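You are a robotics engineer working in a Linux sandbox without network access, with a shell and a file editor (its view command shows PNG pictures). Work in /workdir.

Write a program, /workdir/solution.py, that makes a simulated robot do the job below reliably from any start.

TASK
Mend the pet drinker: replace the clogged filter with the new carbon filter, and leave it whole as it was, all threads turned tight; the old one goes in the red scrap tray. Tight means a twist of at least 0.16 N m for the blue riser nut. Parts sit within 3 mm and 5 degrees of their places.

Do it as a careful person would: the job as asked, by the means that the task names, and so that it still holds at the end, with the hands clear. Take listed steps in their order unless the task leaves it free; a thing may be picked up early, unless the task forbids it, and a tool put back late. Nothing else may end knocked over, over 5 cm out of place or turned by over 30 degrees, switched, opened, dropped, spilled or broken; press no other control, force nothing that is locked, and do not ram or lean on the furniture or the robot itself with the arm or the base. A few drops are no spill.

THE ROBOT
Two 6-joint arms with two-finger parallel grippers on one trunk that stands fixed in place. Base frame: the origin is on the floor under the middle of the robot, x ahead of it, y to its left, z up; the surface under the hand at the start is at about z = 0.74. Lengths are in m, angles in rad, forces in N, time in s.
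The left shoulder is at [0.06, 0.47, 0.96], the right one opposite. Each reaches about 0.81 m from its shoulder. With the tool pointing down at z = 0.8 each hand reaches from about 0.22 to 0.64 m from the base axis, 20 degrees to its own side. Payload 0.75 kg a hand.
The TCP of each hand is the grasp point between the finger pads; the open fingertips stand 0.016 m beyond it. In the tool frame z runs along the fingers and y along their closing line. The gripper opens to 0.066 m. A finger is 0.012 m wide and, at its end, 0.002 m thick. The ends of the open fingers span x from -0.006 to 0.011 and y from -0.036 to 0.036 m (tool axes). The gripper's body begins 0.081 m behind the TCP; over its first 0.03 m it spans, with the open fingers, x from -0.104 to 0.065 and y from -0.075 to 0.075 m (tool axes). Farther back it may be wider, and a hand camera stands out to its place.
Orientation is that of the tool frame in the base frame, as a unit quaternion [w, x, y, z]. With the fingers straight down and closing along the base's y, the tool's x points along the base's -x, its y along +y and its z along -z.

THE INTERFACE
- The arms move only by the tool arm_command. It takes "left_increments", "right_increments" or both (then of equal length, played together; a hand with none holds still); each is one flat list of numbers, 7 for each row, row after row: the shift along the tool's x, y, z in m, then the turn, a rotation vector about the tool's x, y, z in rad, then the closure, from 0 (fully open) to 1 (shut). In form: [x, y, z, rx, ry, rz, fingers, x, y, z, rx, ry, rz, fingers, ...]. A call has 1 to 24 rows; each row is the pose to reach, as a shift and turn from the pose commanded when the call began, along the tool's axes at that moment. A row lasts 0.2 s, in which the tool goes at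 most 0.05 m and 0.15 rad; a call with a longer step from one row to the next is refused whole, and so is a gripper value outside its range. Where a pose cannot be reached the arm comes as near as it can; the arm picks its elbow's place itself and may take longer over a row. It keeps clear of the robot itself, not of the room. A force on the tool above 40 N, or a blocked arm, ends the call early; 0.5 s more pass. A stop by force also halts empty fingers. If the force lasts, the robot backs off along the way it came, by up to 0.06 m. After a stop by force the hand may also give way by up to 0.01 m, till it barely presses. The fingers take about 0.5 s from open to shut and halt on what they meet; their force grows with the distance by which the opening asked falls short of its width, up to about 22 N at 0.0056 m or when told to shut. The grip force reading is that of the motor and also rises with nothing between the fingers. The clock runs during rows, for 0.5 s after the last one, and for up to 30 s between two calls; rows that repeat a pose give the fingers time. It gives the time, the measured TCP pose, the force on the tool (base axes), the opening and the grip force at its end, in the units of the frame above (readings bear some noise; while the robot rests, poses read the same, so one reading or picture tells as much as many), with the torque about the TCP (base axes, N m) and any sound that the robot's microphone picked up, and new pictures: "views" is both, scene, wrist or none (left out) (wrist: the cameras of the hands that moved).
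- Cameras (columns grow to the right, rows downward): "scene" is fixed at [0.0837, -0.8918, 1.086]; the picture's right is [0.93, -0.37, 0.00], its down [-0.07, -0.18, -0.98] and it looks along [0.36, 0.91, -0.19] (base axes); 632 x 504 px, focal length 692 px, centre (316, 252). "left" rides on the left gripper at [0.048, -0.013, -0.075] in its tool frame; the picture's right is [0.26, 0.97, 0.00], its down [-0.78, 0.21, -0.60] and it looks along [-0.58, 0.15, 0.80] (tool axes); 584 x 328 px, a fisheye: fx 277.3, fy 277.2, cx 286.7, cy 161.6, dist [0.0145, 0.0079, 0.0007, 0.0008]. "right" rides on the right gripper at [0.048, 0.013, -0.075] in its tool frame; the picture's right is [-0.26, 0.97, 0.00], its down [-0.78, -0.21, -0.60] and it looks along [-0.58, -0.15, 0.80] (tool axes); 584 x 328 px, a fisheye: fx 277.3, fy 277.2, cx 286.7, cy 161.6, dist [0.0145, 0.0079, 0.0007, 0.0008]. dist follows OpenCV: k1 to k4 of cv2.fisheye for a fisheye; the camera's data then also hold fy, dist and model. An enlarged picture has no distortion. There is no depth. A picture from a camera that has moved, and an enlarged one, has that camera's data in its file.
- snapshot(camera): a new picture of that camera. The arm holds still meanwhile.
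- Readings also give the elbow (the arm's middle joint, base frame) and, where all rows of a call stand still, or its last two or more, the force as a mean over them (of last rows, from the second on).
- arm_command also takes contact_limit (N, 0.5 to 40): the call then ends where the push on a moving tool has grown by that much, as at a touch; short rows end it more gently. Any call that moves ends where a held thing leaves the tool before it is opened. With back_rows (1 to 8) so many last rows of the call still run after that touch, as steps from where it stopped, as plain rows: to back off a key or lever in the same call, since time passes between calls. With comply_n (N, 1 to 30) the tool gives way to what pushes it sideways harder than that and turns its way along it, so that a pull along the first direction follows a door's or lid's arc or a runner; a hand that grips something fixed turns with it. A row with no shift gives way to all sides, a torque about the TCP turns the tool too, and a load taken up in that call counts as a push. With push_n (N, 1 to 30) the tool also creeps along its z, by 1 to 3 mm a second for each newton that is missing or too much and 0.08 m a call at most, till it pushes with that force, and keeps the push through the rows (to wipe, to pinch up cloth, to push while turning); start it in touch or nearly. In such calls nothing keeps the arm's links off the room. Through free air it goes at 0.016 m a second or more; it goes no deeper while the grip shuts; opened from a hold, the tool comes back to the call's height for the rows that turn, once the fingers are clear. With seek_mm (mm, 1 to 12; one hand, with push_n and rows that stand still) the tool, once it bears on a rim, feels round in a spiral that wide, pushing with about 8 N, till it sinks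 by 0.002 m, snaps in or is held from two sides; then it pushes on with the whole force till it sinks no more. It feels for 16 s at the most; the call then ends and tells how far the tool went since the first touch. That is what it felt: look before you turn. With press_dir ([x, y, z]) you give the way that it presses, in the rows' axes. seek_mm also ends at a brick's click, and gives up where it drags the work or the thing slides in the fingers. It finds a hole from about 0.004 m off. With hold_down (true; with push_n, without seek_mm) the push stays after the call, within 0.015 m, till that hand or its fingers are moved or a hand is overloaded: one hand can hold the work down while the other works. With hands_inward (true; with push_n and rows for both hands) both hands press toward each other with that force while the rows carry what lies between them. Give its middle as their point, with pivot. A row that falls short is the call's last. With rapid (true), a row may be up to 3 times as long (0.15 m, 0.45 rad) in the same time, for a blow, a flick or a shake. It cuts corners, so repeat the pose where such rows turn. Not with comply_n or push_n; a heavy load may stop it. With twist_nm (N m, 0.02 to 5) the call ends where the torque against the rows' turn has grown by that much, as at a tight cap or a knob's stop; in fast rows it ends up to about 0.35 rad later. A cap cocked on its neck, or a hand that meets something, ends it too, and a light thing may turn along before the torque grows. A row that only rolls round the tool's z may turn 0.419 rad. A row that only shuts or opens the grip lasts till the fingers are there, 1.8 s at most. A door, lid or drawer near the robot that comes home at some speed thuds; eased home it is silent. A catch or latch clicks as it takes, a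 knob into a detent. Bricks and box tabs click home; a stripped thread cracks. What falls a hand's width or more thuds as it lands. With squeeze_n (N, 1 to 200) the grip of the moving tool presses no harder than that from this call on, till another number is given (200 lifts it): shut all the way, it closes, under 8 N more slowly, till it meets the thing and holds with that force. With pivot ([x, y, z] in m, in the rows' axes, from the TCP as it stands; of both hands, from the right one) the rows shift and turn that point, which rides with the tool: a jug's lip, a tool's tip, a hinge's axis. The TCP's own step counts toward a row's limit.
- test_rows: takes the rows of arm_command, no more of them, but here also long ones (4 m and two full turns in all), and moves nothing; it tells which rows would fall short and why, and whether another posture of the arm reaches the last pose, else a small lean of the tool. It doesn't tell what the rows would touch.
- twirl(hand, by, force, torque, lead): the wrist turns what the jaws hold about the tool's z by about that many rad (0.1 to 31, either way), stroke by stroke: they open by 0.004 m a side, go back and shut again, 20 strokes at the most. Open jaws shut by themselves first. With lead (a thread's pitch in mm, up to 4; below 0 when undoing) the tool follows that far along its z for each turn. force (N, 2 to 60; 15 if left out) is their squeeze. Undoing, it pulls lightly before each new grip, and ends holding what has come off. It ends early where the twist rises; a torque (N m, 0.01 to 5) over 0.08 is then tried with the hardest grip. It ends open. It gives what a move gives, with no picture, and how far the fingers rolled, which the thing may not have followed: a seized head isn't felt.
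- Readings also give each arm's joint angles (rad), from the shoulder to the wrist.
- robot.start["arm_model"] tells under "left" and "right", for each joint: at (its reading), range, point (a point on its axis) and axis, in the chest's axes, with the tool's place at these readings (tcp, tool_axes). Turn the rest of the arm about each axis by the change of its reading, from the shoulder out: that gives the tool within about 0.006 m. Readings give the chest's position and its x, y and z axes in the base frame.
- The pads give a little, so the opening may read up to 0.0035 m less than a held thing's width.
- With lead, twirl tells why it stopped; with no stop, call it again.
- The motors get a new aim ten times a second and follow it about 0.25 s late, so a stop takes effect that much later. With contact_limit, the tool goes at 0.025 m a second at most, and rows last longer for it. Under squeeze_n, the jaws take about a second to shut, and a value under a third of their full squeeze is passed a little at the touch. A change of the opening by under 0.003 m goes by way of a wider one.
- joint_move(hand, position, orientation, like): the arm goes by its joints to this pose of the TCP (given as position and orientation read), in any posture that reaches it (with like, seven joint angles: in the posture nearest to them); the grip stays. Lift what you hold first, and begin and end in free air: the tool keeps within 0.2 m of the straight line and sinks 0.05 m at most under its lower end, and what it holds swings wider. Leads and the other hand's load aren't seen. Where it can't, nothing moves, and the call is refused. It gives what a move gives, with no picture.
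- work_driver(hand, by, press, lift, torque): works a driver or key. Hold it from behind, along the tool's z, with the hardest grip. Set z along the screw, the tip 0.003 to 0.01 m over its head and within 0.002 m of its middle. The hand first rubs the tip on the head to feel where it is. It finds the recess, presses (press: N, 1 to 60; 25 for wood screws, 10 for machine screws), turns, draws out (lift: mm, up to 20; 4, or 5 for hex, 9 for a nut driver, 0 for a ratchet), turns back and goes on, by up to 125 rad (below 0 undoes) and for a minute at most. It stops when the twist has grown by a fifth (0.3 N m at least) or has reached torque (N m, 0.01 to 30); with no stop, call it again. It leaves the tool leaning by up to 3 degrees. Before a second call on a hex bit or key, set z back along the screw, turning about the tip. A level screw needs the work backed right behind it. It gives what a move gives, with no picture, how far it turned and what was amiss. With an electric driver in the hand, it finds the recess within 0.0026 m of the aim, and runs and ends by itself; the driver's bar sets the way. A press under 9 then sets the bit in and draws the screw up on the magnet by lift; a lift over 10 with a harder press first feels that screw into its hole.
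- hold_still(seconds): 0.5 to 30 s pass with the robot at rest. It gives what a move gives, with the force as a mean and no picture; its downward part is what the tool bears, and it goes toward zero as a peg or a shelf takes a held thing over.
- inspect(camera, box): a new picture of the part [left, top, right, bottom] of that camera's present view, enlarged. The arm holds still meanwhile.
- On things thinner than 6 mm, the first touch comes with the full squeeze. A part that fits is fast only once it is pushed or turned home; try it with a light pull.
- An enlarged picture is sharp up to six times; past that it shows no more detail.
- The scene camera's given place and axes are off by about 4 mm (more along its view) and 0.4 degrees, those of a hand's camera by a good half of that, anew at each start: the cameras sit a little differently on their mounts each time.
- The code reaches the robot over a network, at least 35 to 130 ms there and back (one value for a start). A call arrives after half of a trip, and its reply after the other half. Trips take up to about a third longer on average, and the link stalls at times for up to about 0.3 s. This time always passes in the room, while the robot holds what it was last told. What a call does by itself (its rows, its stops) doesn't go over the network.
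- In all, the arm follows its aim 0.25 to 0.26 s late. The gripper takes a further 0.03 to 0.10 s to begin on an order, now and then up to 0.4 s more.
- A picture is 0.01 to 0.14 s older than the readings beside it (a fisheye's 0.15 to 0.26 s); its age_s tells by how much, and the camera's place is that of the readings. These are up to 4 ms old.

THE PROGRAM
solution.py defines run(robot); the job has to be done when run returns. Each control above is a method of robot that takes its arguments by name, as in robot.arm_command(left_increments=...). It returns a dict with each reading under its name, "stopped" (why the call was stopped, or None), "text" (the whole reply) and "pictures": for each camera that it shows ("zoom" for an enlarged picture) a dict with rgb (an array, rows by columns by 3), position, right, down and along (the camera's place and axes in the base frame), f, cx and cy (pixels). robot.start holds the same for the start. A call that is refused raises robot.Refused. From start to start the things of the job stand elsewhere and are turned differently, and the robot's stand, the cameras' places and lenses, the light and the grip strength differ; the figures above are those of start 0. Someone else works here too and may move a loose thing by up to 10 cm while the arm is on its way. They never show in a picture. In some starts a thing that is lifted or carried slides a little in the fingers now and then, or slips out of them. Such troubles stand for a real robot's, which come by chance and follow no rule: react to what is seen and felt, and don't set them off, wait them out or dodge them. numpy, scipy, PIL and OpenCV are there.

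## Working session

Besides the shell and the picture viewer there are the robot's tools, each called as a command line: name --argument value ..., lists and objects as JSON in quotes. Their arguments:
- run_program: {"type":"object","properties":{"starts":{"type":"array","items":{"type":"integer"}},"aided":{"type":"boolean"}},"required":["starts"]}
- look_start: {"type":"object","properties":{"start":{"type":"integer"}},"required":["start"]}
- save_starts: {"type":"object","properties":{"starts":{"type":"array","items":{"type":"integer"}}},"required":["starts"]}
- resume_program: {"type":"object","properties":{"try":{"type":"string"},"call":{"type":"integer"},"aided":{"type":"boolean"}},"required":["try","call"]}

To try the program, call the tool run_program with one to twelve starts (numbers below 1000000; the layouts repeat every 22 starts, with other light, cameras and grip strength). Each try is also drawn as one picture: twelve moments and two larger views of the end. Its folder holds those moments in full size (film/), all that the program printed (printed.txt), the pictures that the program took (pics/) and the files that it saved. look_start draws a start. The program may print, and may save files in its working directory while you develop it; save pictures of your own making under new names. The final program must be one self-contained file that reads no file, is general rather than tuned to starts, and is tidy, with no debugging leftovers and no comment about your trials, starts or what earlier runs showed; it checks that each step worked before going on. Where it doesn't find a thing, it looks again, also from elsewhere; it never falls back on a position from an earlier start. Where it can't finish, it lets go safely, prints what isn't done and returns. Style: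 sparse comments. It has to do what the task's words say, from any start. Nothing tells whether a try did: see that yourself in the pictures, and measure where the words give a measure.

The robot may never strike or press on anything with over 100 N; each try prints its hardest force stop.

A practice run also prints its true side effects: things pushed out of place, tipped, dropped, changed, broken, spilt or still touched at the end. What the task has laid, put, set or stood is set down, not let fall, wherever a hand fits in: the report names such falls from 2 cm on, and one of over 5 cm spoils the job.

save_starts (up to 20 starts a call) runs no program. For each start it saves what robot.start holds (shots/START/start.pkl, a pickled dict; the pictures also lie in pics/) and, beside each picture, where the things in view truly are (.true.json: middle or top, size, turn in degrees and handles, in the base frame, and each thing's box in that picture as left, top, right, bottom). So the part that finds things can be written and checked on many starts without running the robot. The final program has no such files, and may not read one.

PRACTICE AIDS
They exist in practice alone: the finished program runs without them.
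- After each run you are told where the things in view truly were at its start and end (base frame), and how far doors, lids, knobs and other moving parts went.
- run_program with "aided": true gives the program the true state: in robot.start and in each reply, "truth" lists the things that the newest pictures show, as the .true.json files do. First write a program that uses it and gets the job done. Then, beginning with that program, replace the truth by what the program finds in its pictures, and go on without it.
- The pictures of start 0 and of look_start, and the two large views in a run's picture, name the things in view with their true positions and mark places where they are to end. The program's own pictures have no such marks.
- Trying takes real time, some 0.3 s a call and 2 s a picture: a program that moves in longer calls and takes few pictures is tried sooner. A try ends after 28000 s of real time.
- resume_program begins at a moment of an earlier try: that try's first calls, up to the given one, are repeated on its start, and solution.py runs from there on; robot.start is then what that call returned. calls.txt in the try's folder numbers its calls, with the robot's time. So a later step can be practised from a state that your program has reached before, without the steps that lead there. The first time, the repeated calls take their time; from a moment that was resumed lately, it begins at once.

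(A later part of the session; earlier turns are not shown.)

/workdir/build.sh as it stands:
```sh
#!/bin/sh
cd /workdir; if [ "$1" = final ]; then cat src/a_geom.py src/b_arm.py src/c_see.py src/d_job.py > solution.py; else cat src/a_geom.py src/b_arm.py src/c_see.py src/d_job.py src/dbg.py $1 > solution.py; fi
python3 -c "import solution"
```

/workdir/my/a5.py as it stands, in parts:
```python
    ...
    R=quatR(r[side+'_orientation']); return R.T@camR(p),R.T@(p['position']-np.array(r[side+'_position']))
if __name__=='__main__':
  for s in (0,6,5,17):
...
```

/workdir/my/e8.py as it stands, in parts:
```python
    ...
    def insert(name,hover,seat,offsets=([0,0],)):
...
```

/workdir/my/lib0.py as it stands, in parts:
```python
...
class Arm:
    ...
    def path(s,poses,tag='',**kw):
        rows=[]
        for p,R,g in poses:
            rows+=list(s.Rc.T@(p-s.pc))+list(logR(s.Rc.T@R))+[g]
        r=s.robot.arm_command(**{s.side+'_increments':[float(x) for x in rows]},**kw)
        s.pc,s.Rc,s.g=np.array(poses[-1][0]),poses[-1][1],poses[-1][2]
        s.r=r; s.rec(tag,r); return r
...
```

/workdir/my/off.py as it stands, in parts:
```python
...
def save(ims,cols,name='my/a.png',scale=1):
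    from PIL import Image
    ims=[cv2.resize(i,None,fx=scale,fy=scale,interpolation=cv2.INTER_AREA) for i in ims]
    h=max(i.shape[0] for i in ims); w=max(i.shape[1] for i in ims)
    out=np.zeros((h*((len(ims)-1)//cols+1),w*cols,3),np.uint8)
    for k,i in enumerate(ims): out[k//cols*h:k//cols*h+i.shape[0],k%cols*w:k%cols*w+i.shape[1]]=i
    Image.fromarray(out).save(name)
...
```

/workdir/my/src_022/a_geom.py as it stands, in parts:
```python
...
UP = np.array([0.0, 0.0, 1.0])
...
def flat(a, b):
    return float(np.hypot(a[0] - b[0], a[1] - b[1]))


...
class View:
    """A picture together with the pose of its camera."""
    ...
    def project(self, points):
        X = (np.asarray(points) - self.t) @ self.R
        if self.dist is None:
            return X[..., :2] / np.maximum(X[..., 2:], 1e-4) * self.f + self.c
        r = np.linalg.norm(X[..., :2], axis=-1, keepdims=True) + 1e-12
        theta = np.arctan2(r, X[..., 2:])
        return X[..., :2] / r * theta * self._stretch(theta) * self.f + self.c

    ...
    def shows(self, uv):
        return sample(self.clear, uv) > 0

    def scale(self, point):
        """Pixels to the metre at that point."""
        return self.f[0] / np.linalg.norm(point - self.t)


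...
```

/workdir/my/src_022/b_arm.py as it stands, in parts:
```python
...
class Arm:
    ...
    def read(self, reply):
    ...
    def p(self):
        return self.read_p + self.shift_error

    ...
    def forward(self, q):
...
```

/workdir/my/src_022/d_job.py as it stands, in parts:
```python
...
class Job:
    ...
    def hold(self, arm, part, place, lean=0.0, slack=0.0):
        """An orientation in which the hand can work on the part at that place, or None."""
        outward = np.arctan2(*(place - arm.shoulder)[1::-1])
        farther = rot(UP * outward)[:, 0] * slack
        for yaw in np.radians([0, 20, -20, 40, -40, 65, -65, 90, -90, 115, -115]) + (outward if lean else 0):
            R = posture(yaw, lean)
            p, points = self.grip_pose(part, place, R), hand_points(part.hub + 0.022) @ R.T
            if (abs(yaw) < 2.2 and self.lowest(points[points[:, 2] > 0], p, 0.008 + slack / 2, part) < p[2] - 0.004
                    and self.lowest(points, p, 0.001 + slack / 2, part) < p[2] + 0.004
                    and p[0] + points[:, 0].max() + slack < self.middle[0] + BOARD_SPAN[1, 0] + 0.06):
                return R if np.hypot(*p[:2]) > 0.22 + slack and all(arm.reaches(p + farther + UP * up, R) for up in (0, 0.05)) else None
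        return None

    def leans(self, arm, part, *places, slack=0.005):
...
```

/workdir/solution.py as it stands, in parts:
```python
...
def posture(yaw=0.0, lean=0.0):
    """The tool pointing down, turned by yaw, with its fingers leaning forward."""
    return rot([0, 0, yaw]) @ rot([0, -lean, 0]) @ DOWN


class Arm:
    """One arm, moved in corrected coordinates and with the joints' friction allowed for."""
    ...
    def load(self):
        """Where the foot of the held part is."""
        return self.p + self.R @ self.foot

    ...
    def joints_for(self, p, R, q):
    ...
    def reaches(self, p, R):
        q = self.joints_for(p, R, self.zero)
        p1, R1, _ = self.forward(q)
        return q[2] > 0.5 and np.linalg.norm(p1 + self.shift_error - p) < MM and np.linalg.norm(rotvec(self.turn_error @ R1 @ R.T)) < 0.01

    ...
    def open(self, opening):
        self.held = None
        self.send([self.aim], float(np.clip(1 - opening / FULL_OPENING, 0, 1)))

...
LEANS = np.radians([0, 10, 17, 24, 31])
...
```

```bash
cd /workdir; cat my/t4.py | head -30; cat my/off.py | head -60; cat > my/t5.py <<'E'
import sys; sys.path.insert(0,'.')
import pickle, numpy as np
from solution import *
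class R: pass
r=R(); r.start=pickle.load(open('shots/0/start.pkl','rb'))
a=Arm(r,'left'); print(a.limits)
for lean in LEANS:
  for x in .3,.325,.36,.4,.45:
    q=a.joints_for(np.array([x,.48,.767]),posture(0.04,lean),a.zero); print(round(lean,2),x,np.round(q,2), a.reaches(np.array([x,.48,.767]),posture(0.04,lean)))
E
python3 my/t5.py
```

```text
exec(open('/workdir/my/off.py').read())
class R_: start=pickle.load(open('/workdir/shots/0/start.pkl','rb'))
R_.start['text']=''
def walk(arm,poses):
    q=arm.q.copy(); p0,R0,_=arm.forward(q); worst=0; jump=0
    for p1,R1 in poses:
        turn=rotvec(R1@R0.T); n=int(max(np.linalg.norm(p1-p0)/.03,np.linalg.norm(turn)/.12))+1
        for k in np.arange(1,n+1)/n:
            q1=arm.joints_for(p0+(p1-p0)*k,rot(turn*k)@R0,q); jump=max(jump,np.abs(q1-q).max()); q=q1
            p,R,_=arm.forward(q); worst=max(worst,np.linalg.norm(p-p0-(p1-p0)*k),.1*np.linalg.norm(rotvec(R@(rot(turn*k)@R0).T)))
        p0,R0=p1,R1; print('  ',q,'%.4f %.2f'%(worst,jump))
M=np.array([.3,0,1.03])
L,Rr=Arm(R_,'left'),Arm(R_,'right')

for arm,sg in (L,1),(Rr,-1):
  for yaw in (0,sg*np.pi/2):
    R=rot([-sg*np.pi/2,0,0])@posture(yaw); print(arm.side,R.round(1).tolist())
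    walk(arm,[(M+[.03,sg*.2,0],posture()),(M+[0,sg*.09,0],R),(M+[0,0,0],R),(M+[0,sg*.12,0],R),(M+[.03,sg*.2,0],posture())])
import pickle,re,sys,os
for f in ('a_geom','b_arm','c_see'): exec(open('/workdir/src/%s.py'%f).read())
np.set_printoptions(precision=2,suppress=True,linewidth=200)
PARTS={p.name:p for p in (CAP,LEAF,NUT,DISH,SIEVE,OLD,NEW,TANK,TRAY)}
def mk(e,ask):
    v=View.__new__(View); v.__dict__.update(e['view']); v.rgb=cv2.imdecode(v.rgb,1); v.grey=cv2.cvtColor(v.rgb,cv2.COLOR_RGB2GRAY).astype(np.float32)
    v.smooth=cv2.GaussianBlur(v.rgb.astype(np.float32),(0,0),.7); v.clear=np.unpackbits(ask['clear'])[:v.grey.size].reshape(v.grey.shape).copy()
    return v
def asks(pattern,test=lambda e,a:True):
    import glob
    for r in sorted(glob.glob('/workdir/runs/%s/log.pkl'%pattern)):
        for e in pickle.load(open(r,'rb')):
            for a in e['asks']:
                if test(e,a): a['run']=r.split('/')[-2]; a['n']=e['n']; a['tag']=e['tag']; yield mk(e,a),PARTS[a['part']],a
def draw(v,part,s,text=''):
    im=v.rgb.copy(); im[v.clear==0]=im[v.clear==0]*.6+np.array([60,0,60])
    if s:
        x=np.r_[s.p,rotvec(rot(np.cross(UP,s.axis)))[:2],s.yaw]
        pts=np.concatenate([circle(*r) for r in part.marks]) if part.marks else part.rings.reshape(-1,3)
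        for u in v.project(placed(pts,x)): cv2.circle(im,(int(u[0]*16),int(u[1]*16)),20,(255,0,0),-1,16,4)
    cv2.putText(im,text,(3,20),0,.7,(255,255,0),2); return im
def save(ims,cols,name='my/a.png',scale=1):
    from PIL import Image
    ims=[cv2.resize(i,None,fx=scale,fy=scale,interpolation=cv2.INTER_AREA) for i in ims]
    h=max(i.shape[0] for i in ims); w=max(i.shape[1] for i in ims)
    out=np.zeros((h*((len(ims)-1)//cols+1),w*cols,3),np.uint8)
    for k,i in enumerate(ims): out[k//cols*h:k//cols*h+i.shape[0],k%cols*w:k%cols*w+i.shape[1]]=i
    Image.fromarray(out).save(name)
def ortho(v,c,z,half,res):
    g=np.arange(-half,half,res); X,Y=np.meshgrid(g,-g)
    uv=v.project(np.dstack([X+c[0],Y+c[1],np.full_like(X,z)])).astype(np.float32)
    return cv2.remap(v.rgb,uv[...,0],uv[...,1],cv2.INTER_CUBIC)
[[-3.05433  3.05433]
 [-1.81514  1.22173]
 [ 0.03491  3.10669]
 [-3.05433  3.05433]
 [-1.8326   2.19911]
 [-3.05433  3.05433]]
0.0 0.3 [-0.04  0.21  2.52  0.    0.41 -0.  ] True
0.0 0.325 [-0.04  0.25  2.43  0.    0.46  0.  ] True
0.0 0.36 [-0.03  0.32  2.3   0.    0.52  0.01] True
0.0 0.4 [-0.03  0.39  2.14  0.    0.6   0.01] True
0.0 0.45 [-0.03  0.5   1.94  0.    0.71  0.01] True
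0.17 0.3 [-0.04  0.16  2.65  0.    0.16 -0.  ] True
0.17 0.325 [-0.04  0.2   2.56 -0.    0.21  0.  ] True
0.17 0.36 [-0.03  0.26  2.43 -0.    0.27  0.01] True
0.17 0.4 [-0.03  0.34  2.28 -0.01  0.35  0.02] True
0.17 0.45 [-0.02  0.43  2.08 -0.01  0.45  0.02] True
0.3 0.3 [-0.04  0.15  2.73 -0.06 -0.03  0.06] True
0.3 0.325 [-0.04  0.19  2.64 -0.17  0.02  0.17] True
0.3 0.36 [-0.03  0.25  2.52 -0.03  0.08  0.04] True
0.3 0.4 [-0.03  0.31  2.37 -0.02  0.16  0.03] True
0.3 0.45 [-0.02  0.4   2.18 -0.02  0.26  0.03] True
0.42 0.3 [-0.04  0.17  2.81 -0.   -0.25  0.  ] True
0.42 0.325 [-0.04  0.2   2.72  0.01 -0.2  -0.  ] True
0.42 0.36 [-0.03  0.25  2.6   0.03 -0.12 -0.02] True
0.42 0.4 [-0.03  0.31  2.45  0.12 -0.04 -0.11] True
0.42 0.45 [-0.02  0.39  2.27 -0.11  0.07  0.13] True
0.54 0.3 [ 0.02  0.22  2.87 -2.97  0.47  3.02] False
0.54 0.325 [-0.04  0.25  2.79  0.   -0.43 -0.  ] True
0.54 0.36 [-0.03  0.28  2.67  0.01 -0.34 -0.01] True
0.54 0.4 [-0.02  0.32  2.53  0.03 -0.25 -0.02] True
0.54 0.45 [-0.02  0.39  2.35  0.07 -0.14 -0.05] True
```

```bash
cd /workdir; cat my/mock.py; cat my/sum.py
```

```text
import pickle,json,sys,time,traceback
for f in ('a_geom','b_arm','c_see','d_job'): exec(compile(open('/workdir/src/%s.py'%f).read(),f,'exec'))
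np.set_printoptions(precision=3,suppress=True,linewidth=200)
NAMES = {CAP: 'orange spout cap', LEAF: 'green leaf spout', NUT: 'blue riser nut', DISH: 'white drinking dish', SIEVE: 'steel hair sieve', OLD: 'clogged filter', NEW: 'carbon filter', TANK: 'pet drinker tank', TRAY: 'red scrap tray'}
class Mock:
    class Refused(Exception): pass
    def __init__(s,n):
        s.start=pickle.load(open('/workdir/shots/%d/start.pkl'%n,'rb')); s.start['text']=''
        T={}
        for c in('scene','left','right'):
            for t in json.load(open('/workdir/shots/%d/pics/000_%s.true.json'%(n,c)))['things']: T[t['name']]=t
        tank=np.array(T['pet drinker tank']['centre'][:2]); s.pos={}
        for p in (CAP,LEAF,NUT,DISH,SIEVE,OLD): s.pos[p]=at(tank,p.seat)
        s.pos[TANK]=at(tank,BOARD); s.pos[NEW]=at(T['carbon filter']['centre'],BOARD); s.pos[TRAY]=at(T['red scrap tray']['centre'],BOARD)
        s.k={a:Arm(s,a) for a in('left','right')}; s.aim={a:s.k[a].q.copy() for a in s.k}; s.q={a:s.k[a].q.copy() for a in s.k}
        s.op={a:.066 for a in s.k}; s.held={a:None for a in s.k}; s.t=0; s.n=0; s.pics=0; s.notes=[]; s.log=[]; s.tag=''
        s.turns=0.
    def reply(s,stopped=None):
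        r=dict(stopped=stopped,text=s.text,time=s.t); s.n+=1; s.text=''
        for a,k in s.k.items():
            p,R,_=k.forward(s.q[a]); q=np.zeros(7); q[JOINTS]=s.q[a]
            r.update({a+'_joint angles':q,a+'_position':p,a+'_orientation':np.roll(Rotation.from_matrix(R).as_quat(),1),a+'_opening':s.op[a],a+'_ft_force':[0,0,s.f.get(a,0)],a+'_ft_torque':[0,0,s.tz]})
        return r
    f={}; tz=0; text=''
    def note(s,x):
        if x not in s.notes: s.notes.append(x)
    def arm_command(s,**kw):
        a='left' if 'left_increments' in kw else 'right'; k=s.k[a]; rows=np.reshape(kw[a+'_increments'],(-1,7))
        assert 1<=len(rows)<=24
        p0,R0,_=k.forward(s.aim[a]); lp,lR=p0,R0; stopped=None; s.f={}; s.tz=0
        for r in rows:
            p,R=p0+R0@r[:3],R0@rot(r[3:6]); rv=rotvec(lR.T@R)
            assert np.linalg.norm(p-lp)<=.0501,('step',np.linalg.norm(p-lp))
            assert np.linalg.norm(rv)<=.1501 or (np.hypot(*rv[:2])<1e-6 and abs(rv[2])<.419),('turn',rv)
            assert 0<=r[6]<=1
            lp,lR=p,R; s.aim[a]=k.joints_for(p,R,s.aim[a]); j7=s.q[a][5]
            s.q[a]=np.clip(s.q[a],s.aim[a]-PLAY,s.aim[a]+PLAY); s.t+=.2
            p1,R1,_=k.forward(s.q[a])
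            if np.linalg.norm(k.forward(s.aim[a])[0]-p)>.003: s.note('short %s %s'%(a,s.tag))
            want=(1-r[6])*.066; h=s.held[a]
            if h and want>h[0].hub+.002:
                part=h[0]; P=s.pos[part]
                if flat(P,s.pos[TANK])<.006: s.pos[part]=at(s.pos[TANK],part.seat if part is not NUT else NUT.seat+np.clip(s.turns*LEAD,0,THREAD))
                else:
                    if P[2]-BOARD>.008: s.note('drop %s %.3f'%(part.name,P[2]-BOARD))
                    s.pos[part]=at(P,TRAY_FLOOR if flat(P,s.pos[TRAY])<.03 else BOARD)
                s.held[a]=h=None
            if not h and want<.01:
                c=[(abs(P[2]+part.tips-(p1+R1[:,2]*TIP)[2]),i,part) for i,(part,P) in enumerate(s.pos.items()) if part.hub and flat(P,p1)<.008]
                if c and min(c)[0]<.006: part=min(c)[2]; s.held[a]=h=(part,R1.T@(s.pos[part]-p1))
            s.op[a]=h[0].hub if h else want
            if h:
                s.pos[h[0]]=p1+R1@h[1]
                floor=(h[0].seat+(s.turns*LEAD if h[0] is NUT else 0)) if flat(p1,s.pos[TANK])<.02 else TRAY_FLOOR if flat(p1,s.pos[TRAY])<.03 else BOARD
                s.f={a:max(0,floor-s.pos[h[0]][2])*3000}
                if h[0] is CAP and s.f[a]>8: s.text='heard: snap'
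                if h[0] is NUT and flat(p1,s.pos[TANK])<.01:
                    s.turns=min(s.turns+s.q[a][5]-j7,THREAD/LEAD)
                    if s.turns<0:
                        s.turns=0; s.tz=.5
                        if 'twist_nm' in kw: stopped='twist'; break
            pts=hand_points(s.op[a])@R1.T+p1
            for part,P in s.pos.items():
                if h and part is h[0]: continue
                top=P[2]+(part.height if part is TANK or part is TRAY else part.tips-.002)
                d=np.linalg.norm(pts[:,:2]-P[:2],axis=1)
                hit=(d<part.radius)&(pts[:,2]<top)&(d>(.068 if part is TRAY else .02))
                if hit.any() and flat(p1,P)>.02: s.note('hand hits %s in %s'%(part.name,s.tag))
                if h and flat(P,s.pos[h[0]])>.012 and flat(P,s.pos[h[0]])<part.radius+h[0].radius and s.pos[h[0]][2]<P[2]+part.height: s.note('%s hits %s in %s'%(h[0].name,part.name,s.tag))
            o='left' if a=='right' else 'right'; d=flat(p1,s.k[o].forward(s.q[o])[0])
            if d<.2: s.note('hands close in %s'%s.tag)
        s.t+=.7
        return s.reply(stopped)
    def hold_still(s,seconds):
        s.t+=seconds; return s.reply()
    def inspect(s,camera,box):
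        s.pics+=1; s.t+=.3; s.n+=1; z=2.
        b=np.array(box); L=s.k[camera].lens; ang=lambda u,c: np.tan((u-c)/277.)
        f=584/(ang(b[2],L.c[0])-ang(b[0],L.c[0]))
        return dict(text='',pictures=dict(zoom=dict(rgb=np.zeros((380,584,3),np.uint8),right=[1,0,0],down=[0,1,0],along=[0,0,1],position=[0,0,0],f=f,cx=-ang(b[0],L.c[0])*f,cy=-ang(b[1],L.c[1])*f)))
def see(view,part,near,spread=.015,rise=.012):
    P=M.pos[part]; uv=view.project(P+circle(part.radius*.8,0,16))
    vis=(uv>0).all(1)&(uv<view.grey.shape[::-1]).all(1)
    if flat(P,near)<spread+.005 and abs(P[2]-near[2])<rise and vis.mean()>.5: return Sighting(np.r_[P,0,0,0],1)
    M.note('miss %s in %s'%(part.name,M.tag))
Arm.find_mount=lambda s:setattr(s,'mounted',True)
_p=Job.persist
def persist(s,step,part):
    M.tag=step.__name__+' '+part.name; _p(s,step,part); M.log.append('%s%s %d'%(part.name[:4],np.round((M.pos[part]-M.pos[TANK])[:2]*1e3).astype(int).tolist(),M.t))
Job.persist=persist
for n in ([int(x) for x in sys.argv[1:]] or range(22)):
    M=Mock(n); t=time.process_time(); print('==',n,'tank',M.pos[TANK][:2],'new',(M.pos[NEW]-M.pos[TANK])[:2])
    try: run(M)
    except Exception as e: print(M.tag); traceback.print_exc(limit=-3,file=sys.stdout)
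    print('  ',' '.join(M.log)); print('   calls',M.n,'pics',M.pics,'t %.0f cpu %.0f'%(M.t,time.process_time()-t),M.notes)
import glob,re,sys
for r in sorted(glob.glob('runs/%s/trace.txt'%sys.argv[1])):
    L=open(r).read().split('\n'); out=[]
    for i,l in enumerate(L):
        if re.search(r'  cinch ',l):
            T=[]
            for k in L[i+1:]:
                if re.search('let_go|cinch|regrip|TROUBLE',k): break
                g=re.search(r'Tz (\S+)',k)
                if g: T.append(g[1])
            out.append('cinch %s: %s'%(l.split()[3],' '.join(T[1:])))
    ins=[]
    for i,l in enumerate(L):
        m=re.search(r'  slip_on (\w+)',l)
        if not m or 'TROUBLE' in l: continue
        a=[]
        for k in L[i+1:]:
            if re.search('let_go|TROUBLE',k): break
            if 'work_in' in k: a.append(0)
            if re.search(r'\. l 24 ',k) and a: a[-1]+=1
        ins.append('%s%s'%(m[1][:4],a))
    F=max(abs(float(x)) for x in re.findall(r'F \[.*?, .*?, (.*?)\]',' '.join(L)))
    print(r[5:-10].ljust(12),' '.join(ins),'maxFz',F,'|',' ; '.join(out))
```

```bash
cd /workdir; export OMP_NUM_THREADS=1
python3 - <<'E'
s=open('my/mock.py').read()
s=s.replace("            p1,R1,_=k.forward(s.q[a])\n","            p1,R1,_=k.forward(s.q[a])\n            s.w[a]=min(s.w.get(a,(9,'')),(round(s.q[a][4],2),s.tag))\n").replace("s.turns=0.\n","s.turns=0.; s.w={}\n").replace("M.notes)","M.notes,M.w)")
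open('my/mock.py','w').write(s)
E
(python3 my/mock.py 0 1 2 3 4 5 6 7 8 9 10 > my/m1.txt &  python3 my/mock.py 11 12 13 14 15 16 17 18 19 20 21 > my/m2.txt; wait); cat my/m1.txt my/m2.txt | grep -E "==|calls" | paste - - | sed 's/np.float64//g' | cut -c1-250
```

```text
== 0 tank [0.43  0.052] new [-0.149 -0.212]	   calls 355 pics 75 t 673 cpu 13 [] {'right': ((0.83), ''), 'left': ((0.46), 'fit new filter')}
== 1 tank [0.43  0.152] new [ 0.015 -0.144]	   calls 358 pics 75 t 679 cpu 14 [] {'right': ((0.9), 'remove cap'), 'left': ((0.45), 'remove cap')}
== 2 tank [0.43  0.102] new [-0.134 -0.111]	   calls 343 pics 71 t 673 cpu 13 [] {'right': ((0.32), 'scrap clogged filter'), 'left': ((0.45), 'remove cap')}
== 3 tank [0.48  0.202] new [-0.169 -0.157]	   calls 341 pics 71 t 657 cpu 9 [] {'right': ((0.79), 'scrap clogged filter'), 'left': ((0.56), 'remove cap')}
== 4 tank [0.43  0.052] new [-0.176 -0.165]	   calls 359 pics 76 t 680 cpu 12 ['miss new filter in '] {'right': ((0.65), 'scrap clogged filter'), 'left': ((0.47), 'remove cap')}
== 5 tank [0.48  0.152] new [-0.16  -0.257]	   calls 357 pics 75 t 679 cpu 11 [] {'right': ((0.9), 'scrap clogged filter'), 'left': ((0.5), 'fit new filter')}
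== 6 tank [0.43  0.152] new [-0.155 -0.235]	   calls 358 pics 75 t 678 cpu 14 [] {'right': ((0.94), 'remove cap'), 'left': ((0.45), 'remove cap')}
== 7 tank [0.43  0.052] new [-0.113 -0.144]	   calls 357 pics 75 t 679 cpu 13 [] {'right': ((0.65), 'scrap clogged filter'), 'left': ((0.47), 'remove cap')}
== 8 tank [0.48  0.152] new [-0.092 -0.161]	   calls 342 pics 71 t 659 cpu 12 [] {'right': ((0.7), 'scrap clogged filter'), 'left': ((0.54), 'remove cap')}
== 9 tank [0.53  0.202] new [-0.145 -0.242]	   calls 356 pics 75 t 676 cpu 11 ['miss tray in scrap clogged filter'] {'right': ((0.49), 'scrap clogged filter'), 'left': ((0.65), 'remove cap')}
== 10 tank [0.48  0.102] new [-0.138 -0.222]	   calls 355 pics 75 t 674 cpu 12 [] {'right': ((0.96), 'remove cap'), 'left': ((0.4), 'fit new filter')}
== 11 tank [0.43  0.102] new [-0.16  -0.184]	   calls 356 pics 75 t 688 cpu 12 [] {'right': ((0.94), 'remove cap'), 'left': ((0.45), 'remove cap')}
== 12 tank [0.43  0.052] new [-0.129 -0.202]	   calls 356 pics 75 t 675 cpu 11 [] {'right': ((0.87), ''), 'left': ((0.45), 'fit new filter')}
== 13 tank [0.53  0.152] new [-0.146 -0.147]	   calls 357 pics 76 t 678 cpu 12 [] {'right': ((0.83), 'scrap clogged filter'), 'left': ((0.64), 'remove cap')}
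== 14 tank [0.48  0.202] new [-0.115 -0.247]	   calls 359 pics 75 t 683 cpu 11 [] {'right': ((0.79), 'scrap clogged filter'), 'left': ((0.56), 'fit cap')}
== 15 tank [0.43  0.052] new [-0.118 -0.119]	   calls 356 pics 75 t 677 cpu 10 [] {'right': ((0.65), 'scrap clogged filter'), 'left': ((0.47), 'remove cap')}
== 16 tank [0.43  0.202] new [-0.106 -0.122]	   calls 342 pics 71 t 657 cpu 11 [] {'right': ((0.97), 'scrap clogged filter'), 'left': ((0.46), 'remove cap')}
== 17 tank [0.48  0.102] new [-0.127 -0.204]	   calls 356 pics 75 t 675 cpu 12 [] {'right': ((1.0), 'remove cap'), 'left': ((0.55), 'remove cap')}
== 18 tank [0.43  0.152] new [ 0.012 -0.149]	   calls 359 pics 75 t 681 cpu 13 [] {'right': ((0.95), 'fit new filter'), 'left': ((0.45), 'remove cap')}
== 19 tank [0.53  0.152] new [-0.164 -0.09 ]	   calls 359 pics 77 t 681 cpu 12 ['miss new filter in '] {'right': ((0.83), 'scrap clogged filter'), 'left': ((0.64), 'remove cap')}
== 20 tank [0.43  0.052] new [-0.13  -0.101]	   calls 342 pics 71 t 659 cpu 11 [] {'right': ((0.65), 'scrap clogged filter'), 'left': ((0.48), 'remove cap')}
== 21 tank [0.48  0.102] new [-0.155 -0.211]	   calls 356 pics 75 t 674 cpu 11 [] {'right': ((0.96), ''), 'left': ((0.55), 'remove cap')}
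```

```bash
cd /workdir; export OMP_NUM_THREADS=1
python3 - <<'E'
s=open('src/d_job.py').read()
old="""                return R if np.hypot(*p[:2]) > 0.22 + slack and all(arm.reaches(p + farther + UP * up, R) for up in (0, 0.05)) else None
        return None
"""
new="""                if np.hypot(*p[:2]) < 0.22 + slack or not all(arm.reaches(p + farther + UP * up, R) for up in (0, 0.05)):
                    return None
                if arm.joints_for(p - farther, R, arm.zero)[4] > 0.2:  # A straight wrist spins about.
                    return R
        return None
"""
assert old in s
open('src/d_job.py','w').write(s.replace(old,new))
E
cat > my/d1.py <<'E'
exec(open('/workdir/my/off.py').read())
import glob
N={'cap': 'orange spout cap', 'leaf': 'green leaf spout', 'nut': 'blue riser nut', 'dish': 'white drinking dish', 'sieve': 'steel hair sieve', 'clogged filter': 'clogged filter', 'new filter': 'carbon filter'}
def mkv(d):
    v=View.__new__(View); v.__dict__.update(d); v.grey=cv2.cvtColor(v.rgb,cv2.COLOR_RGB2GRAY).astype(np.float32); v.smooth=cv2.GaussianBlur(v.rgb.astype(np.float32),(0,0),.7); return v
D=[]
for r in sorted(glob.glob('runs/023_*/data.pkl')):
    for d in pickle.load(open(r,'rb')):
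        d['run']=r.split('/')[1]; D.append(d)
if __name__=='__main__':
  ims=[]
  for i,d in enumerate(D):
    T=d['truth'][N[d['part']]]
    if 'views' in d:
        c=np.array(T['centre']); best=None
        for v,z in d['views']:
            z=mkv(z); uv=z.project(c); h,w=z.grey.shape
            m=min(uv[0],uv[1],w-uv[0],h-uv[1]) * z.shows(uv[None])[0]
            if best is None or m>best[0]: best=m,z,uv
        m,z,uv=best; s=z.scale(c)*.09
        M=np.array([[150/s,0,150-uv[0]*150/s],[0,150/s,150-uv[1]*150/s]])
        im=cv2.warpAffine(z.rgb,M,(300,300),flags=cv2.INTER_CUBIC); cv2.putText(im,'%d %s %s'%(i,d['part'][:7],T.get('tilt')),(3,20),0,.6,(255,255,0),2); ims.append(im)
        print(i,d['run'],d['part'],T['centre'],T.get('tilt'),'d %.0f'%(1e3*flat(c,d['tank'])))
  save(ims,6)
E
python3 my/d1.py
```

```text
0 023_start1 cap [0.414, 0.192, 0.856] 146 d 48
1 023_start1 leaf [0.421, 0.217, 0.86] 16 d 70
2 023_start1 clogged filter [0.264, 0.053, 0.76] 180 d 194
3 023_start1 new filter [0.386, 0.041, 0.801] 56 d 118
4 023_start10 cap [0.439, 0.134, 0.854] 180 d 55
5 023_start10 sieve [0.455, 0.136, 0.864] 54 d 37
6 023_start14 cap [0.448, 0.256, 0.854] 180 d 63
7 023_start14 leaf [0.466, 0.249, 0.857] 158 d 50
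8 023_start14 clogged filter [0.317, 0.083, 0.76] 180 d 201
9 023_start14 new filter [0.416, 0.017, 0.76] 180 d 195
12 023_start2 clogged filter [0.388, 0.262, 0.767] 174 d 165
13 023_start2 new filter [0.26, 0.0, 0.76] 180 d 196
16 023_start3 clogged filter [0.464, 0.152, 0.842] 28 d 53
19 023_start4 sieve [0.327, 0.233, 0.76] 180 d 207
20 023_start4 clogged filter [0.249, 0.134, 0.76] 180 d 195
21 023_start4 new filter [0.337, -0.003, 0.803] 71 d 104
24 023_start5 clogged filter [0.291, 0.038, 0.76] 180 d 223
25 023_start5 new filter [0.421, 0.277, 0.776] 18 d 132
28 023_start6 clogged filter [0.368, 0.115, 0.846] 0 d 71
31 023_start7 sieve [0.42, 0.067, 0.876] 71 d 23
32 023_start8 cap [0.415, 0.329, 0.757] 180 d 187
33 023_start8 dish [0.474, 0.172, 0.888] 58 d 17
36 023_start9 clogged filter [0.502, 0.194, 0.861] 71 d 28
```

View /workdir/my/a.png

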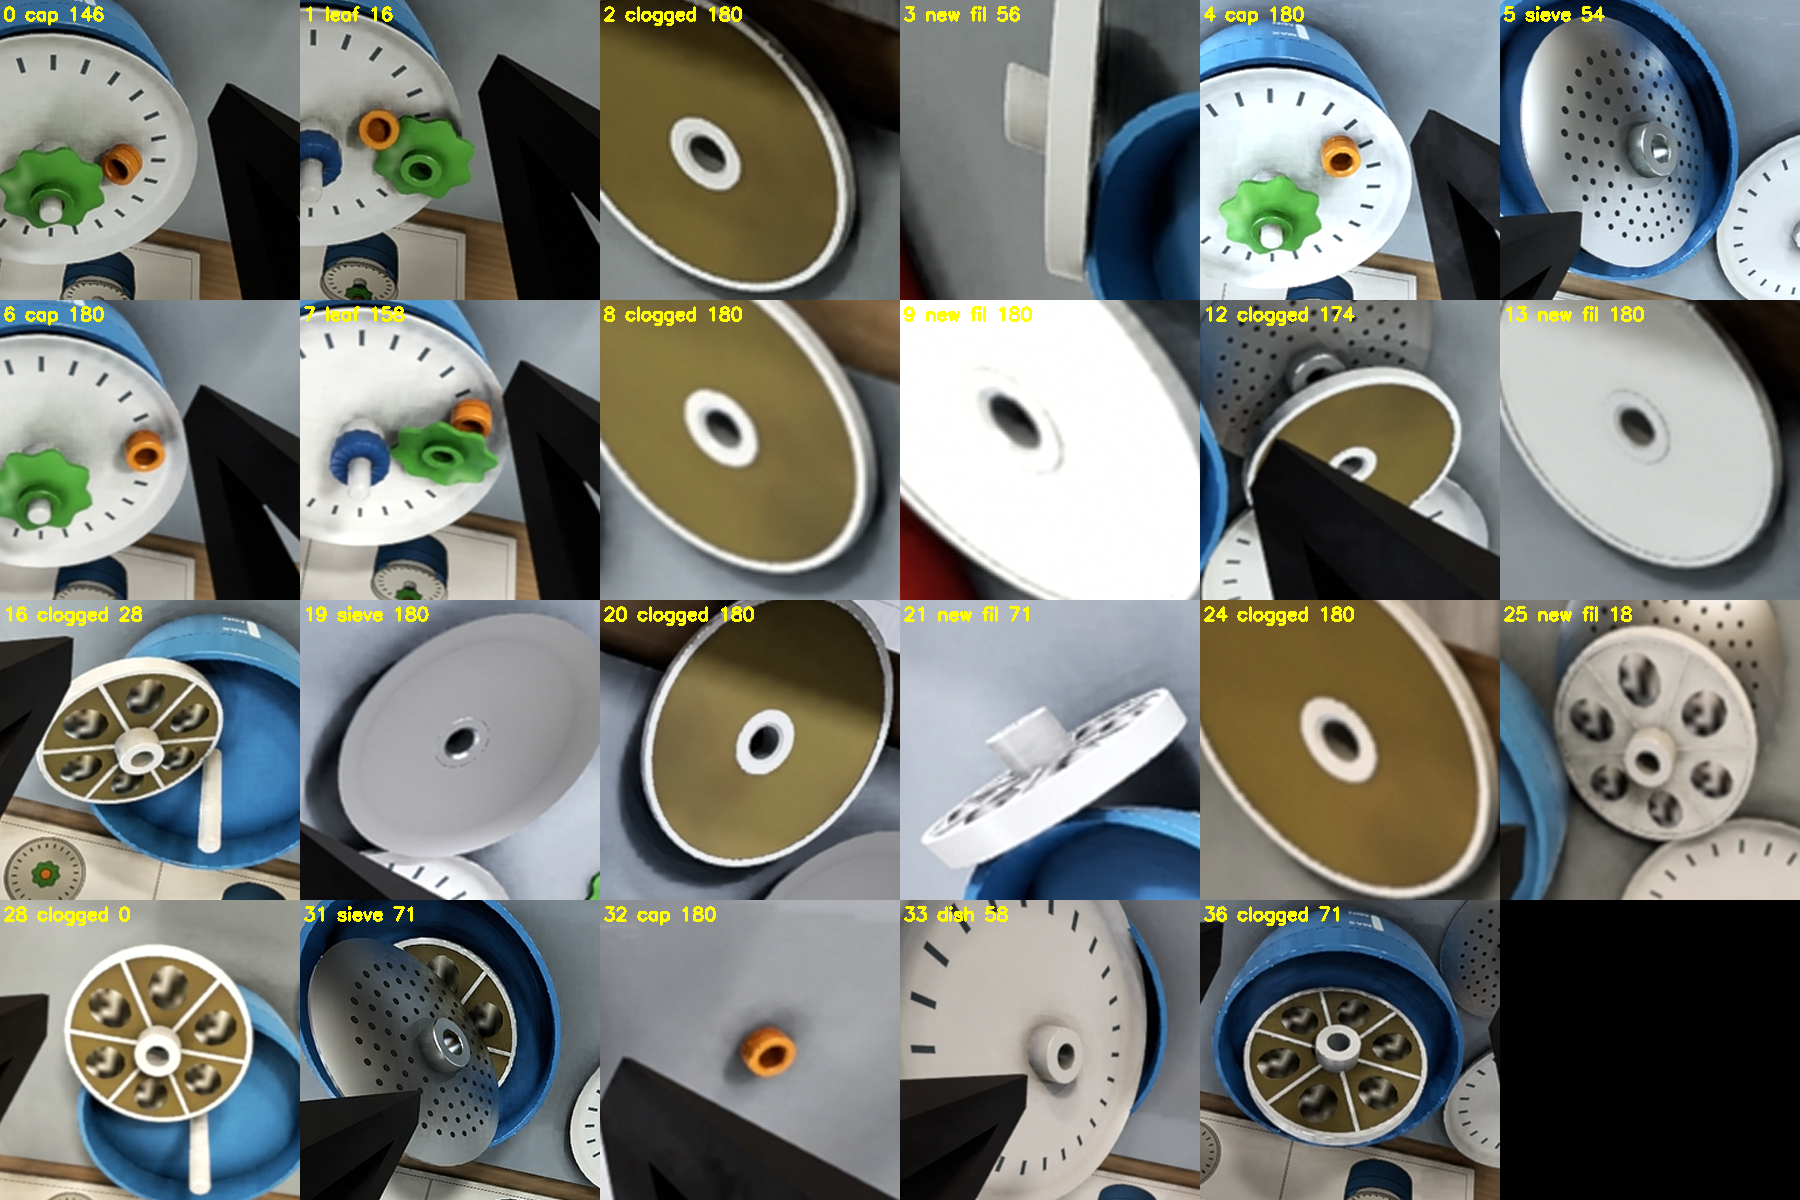

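```bash
cd /workdir; export OMP_NUM_THREADS=1; python3 my/mock.py 2 9 | grep calls | cut -c1-200; ./build.sh; mkdir -p my/src_024; cp src/* my/src_024/
```

```text
   calls 343 pics 71 t 673 cpu 11 [] {'right': (np.float64(0.32), 'scrap clogged filter'), 'left': (np.float64(0.45), 'remove cap')}
   calls 356 pics 75 t 676 cpu 12 ['miss tray in scrap clogged filter'] {'right': (np.float64(0.49), 'scrap clogged filter'), 'left': (np.float64(0.65), 'remove cap')}
```

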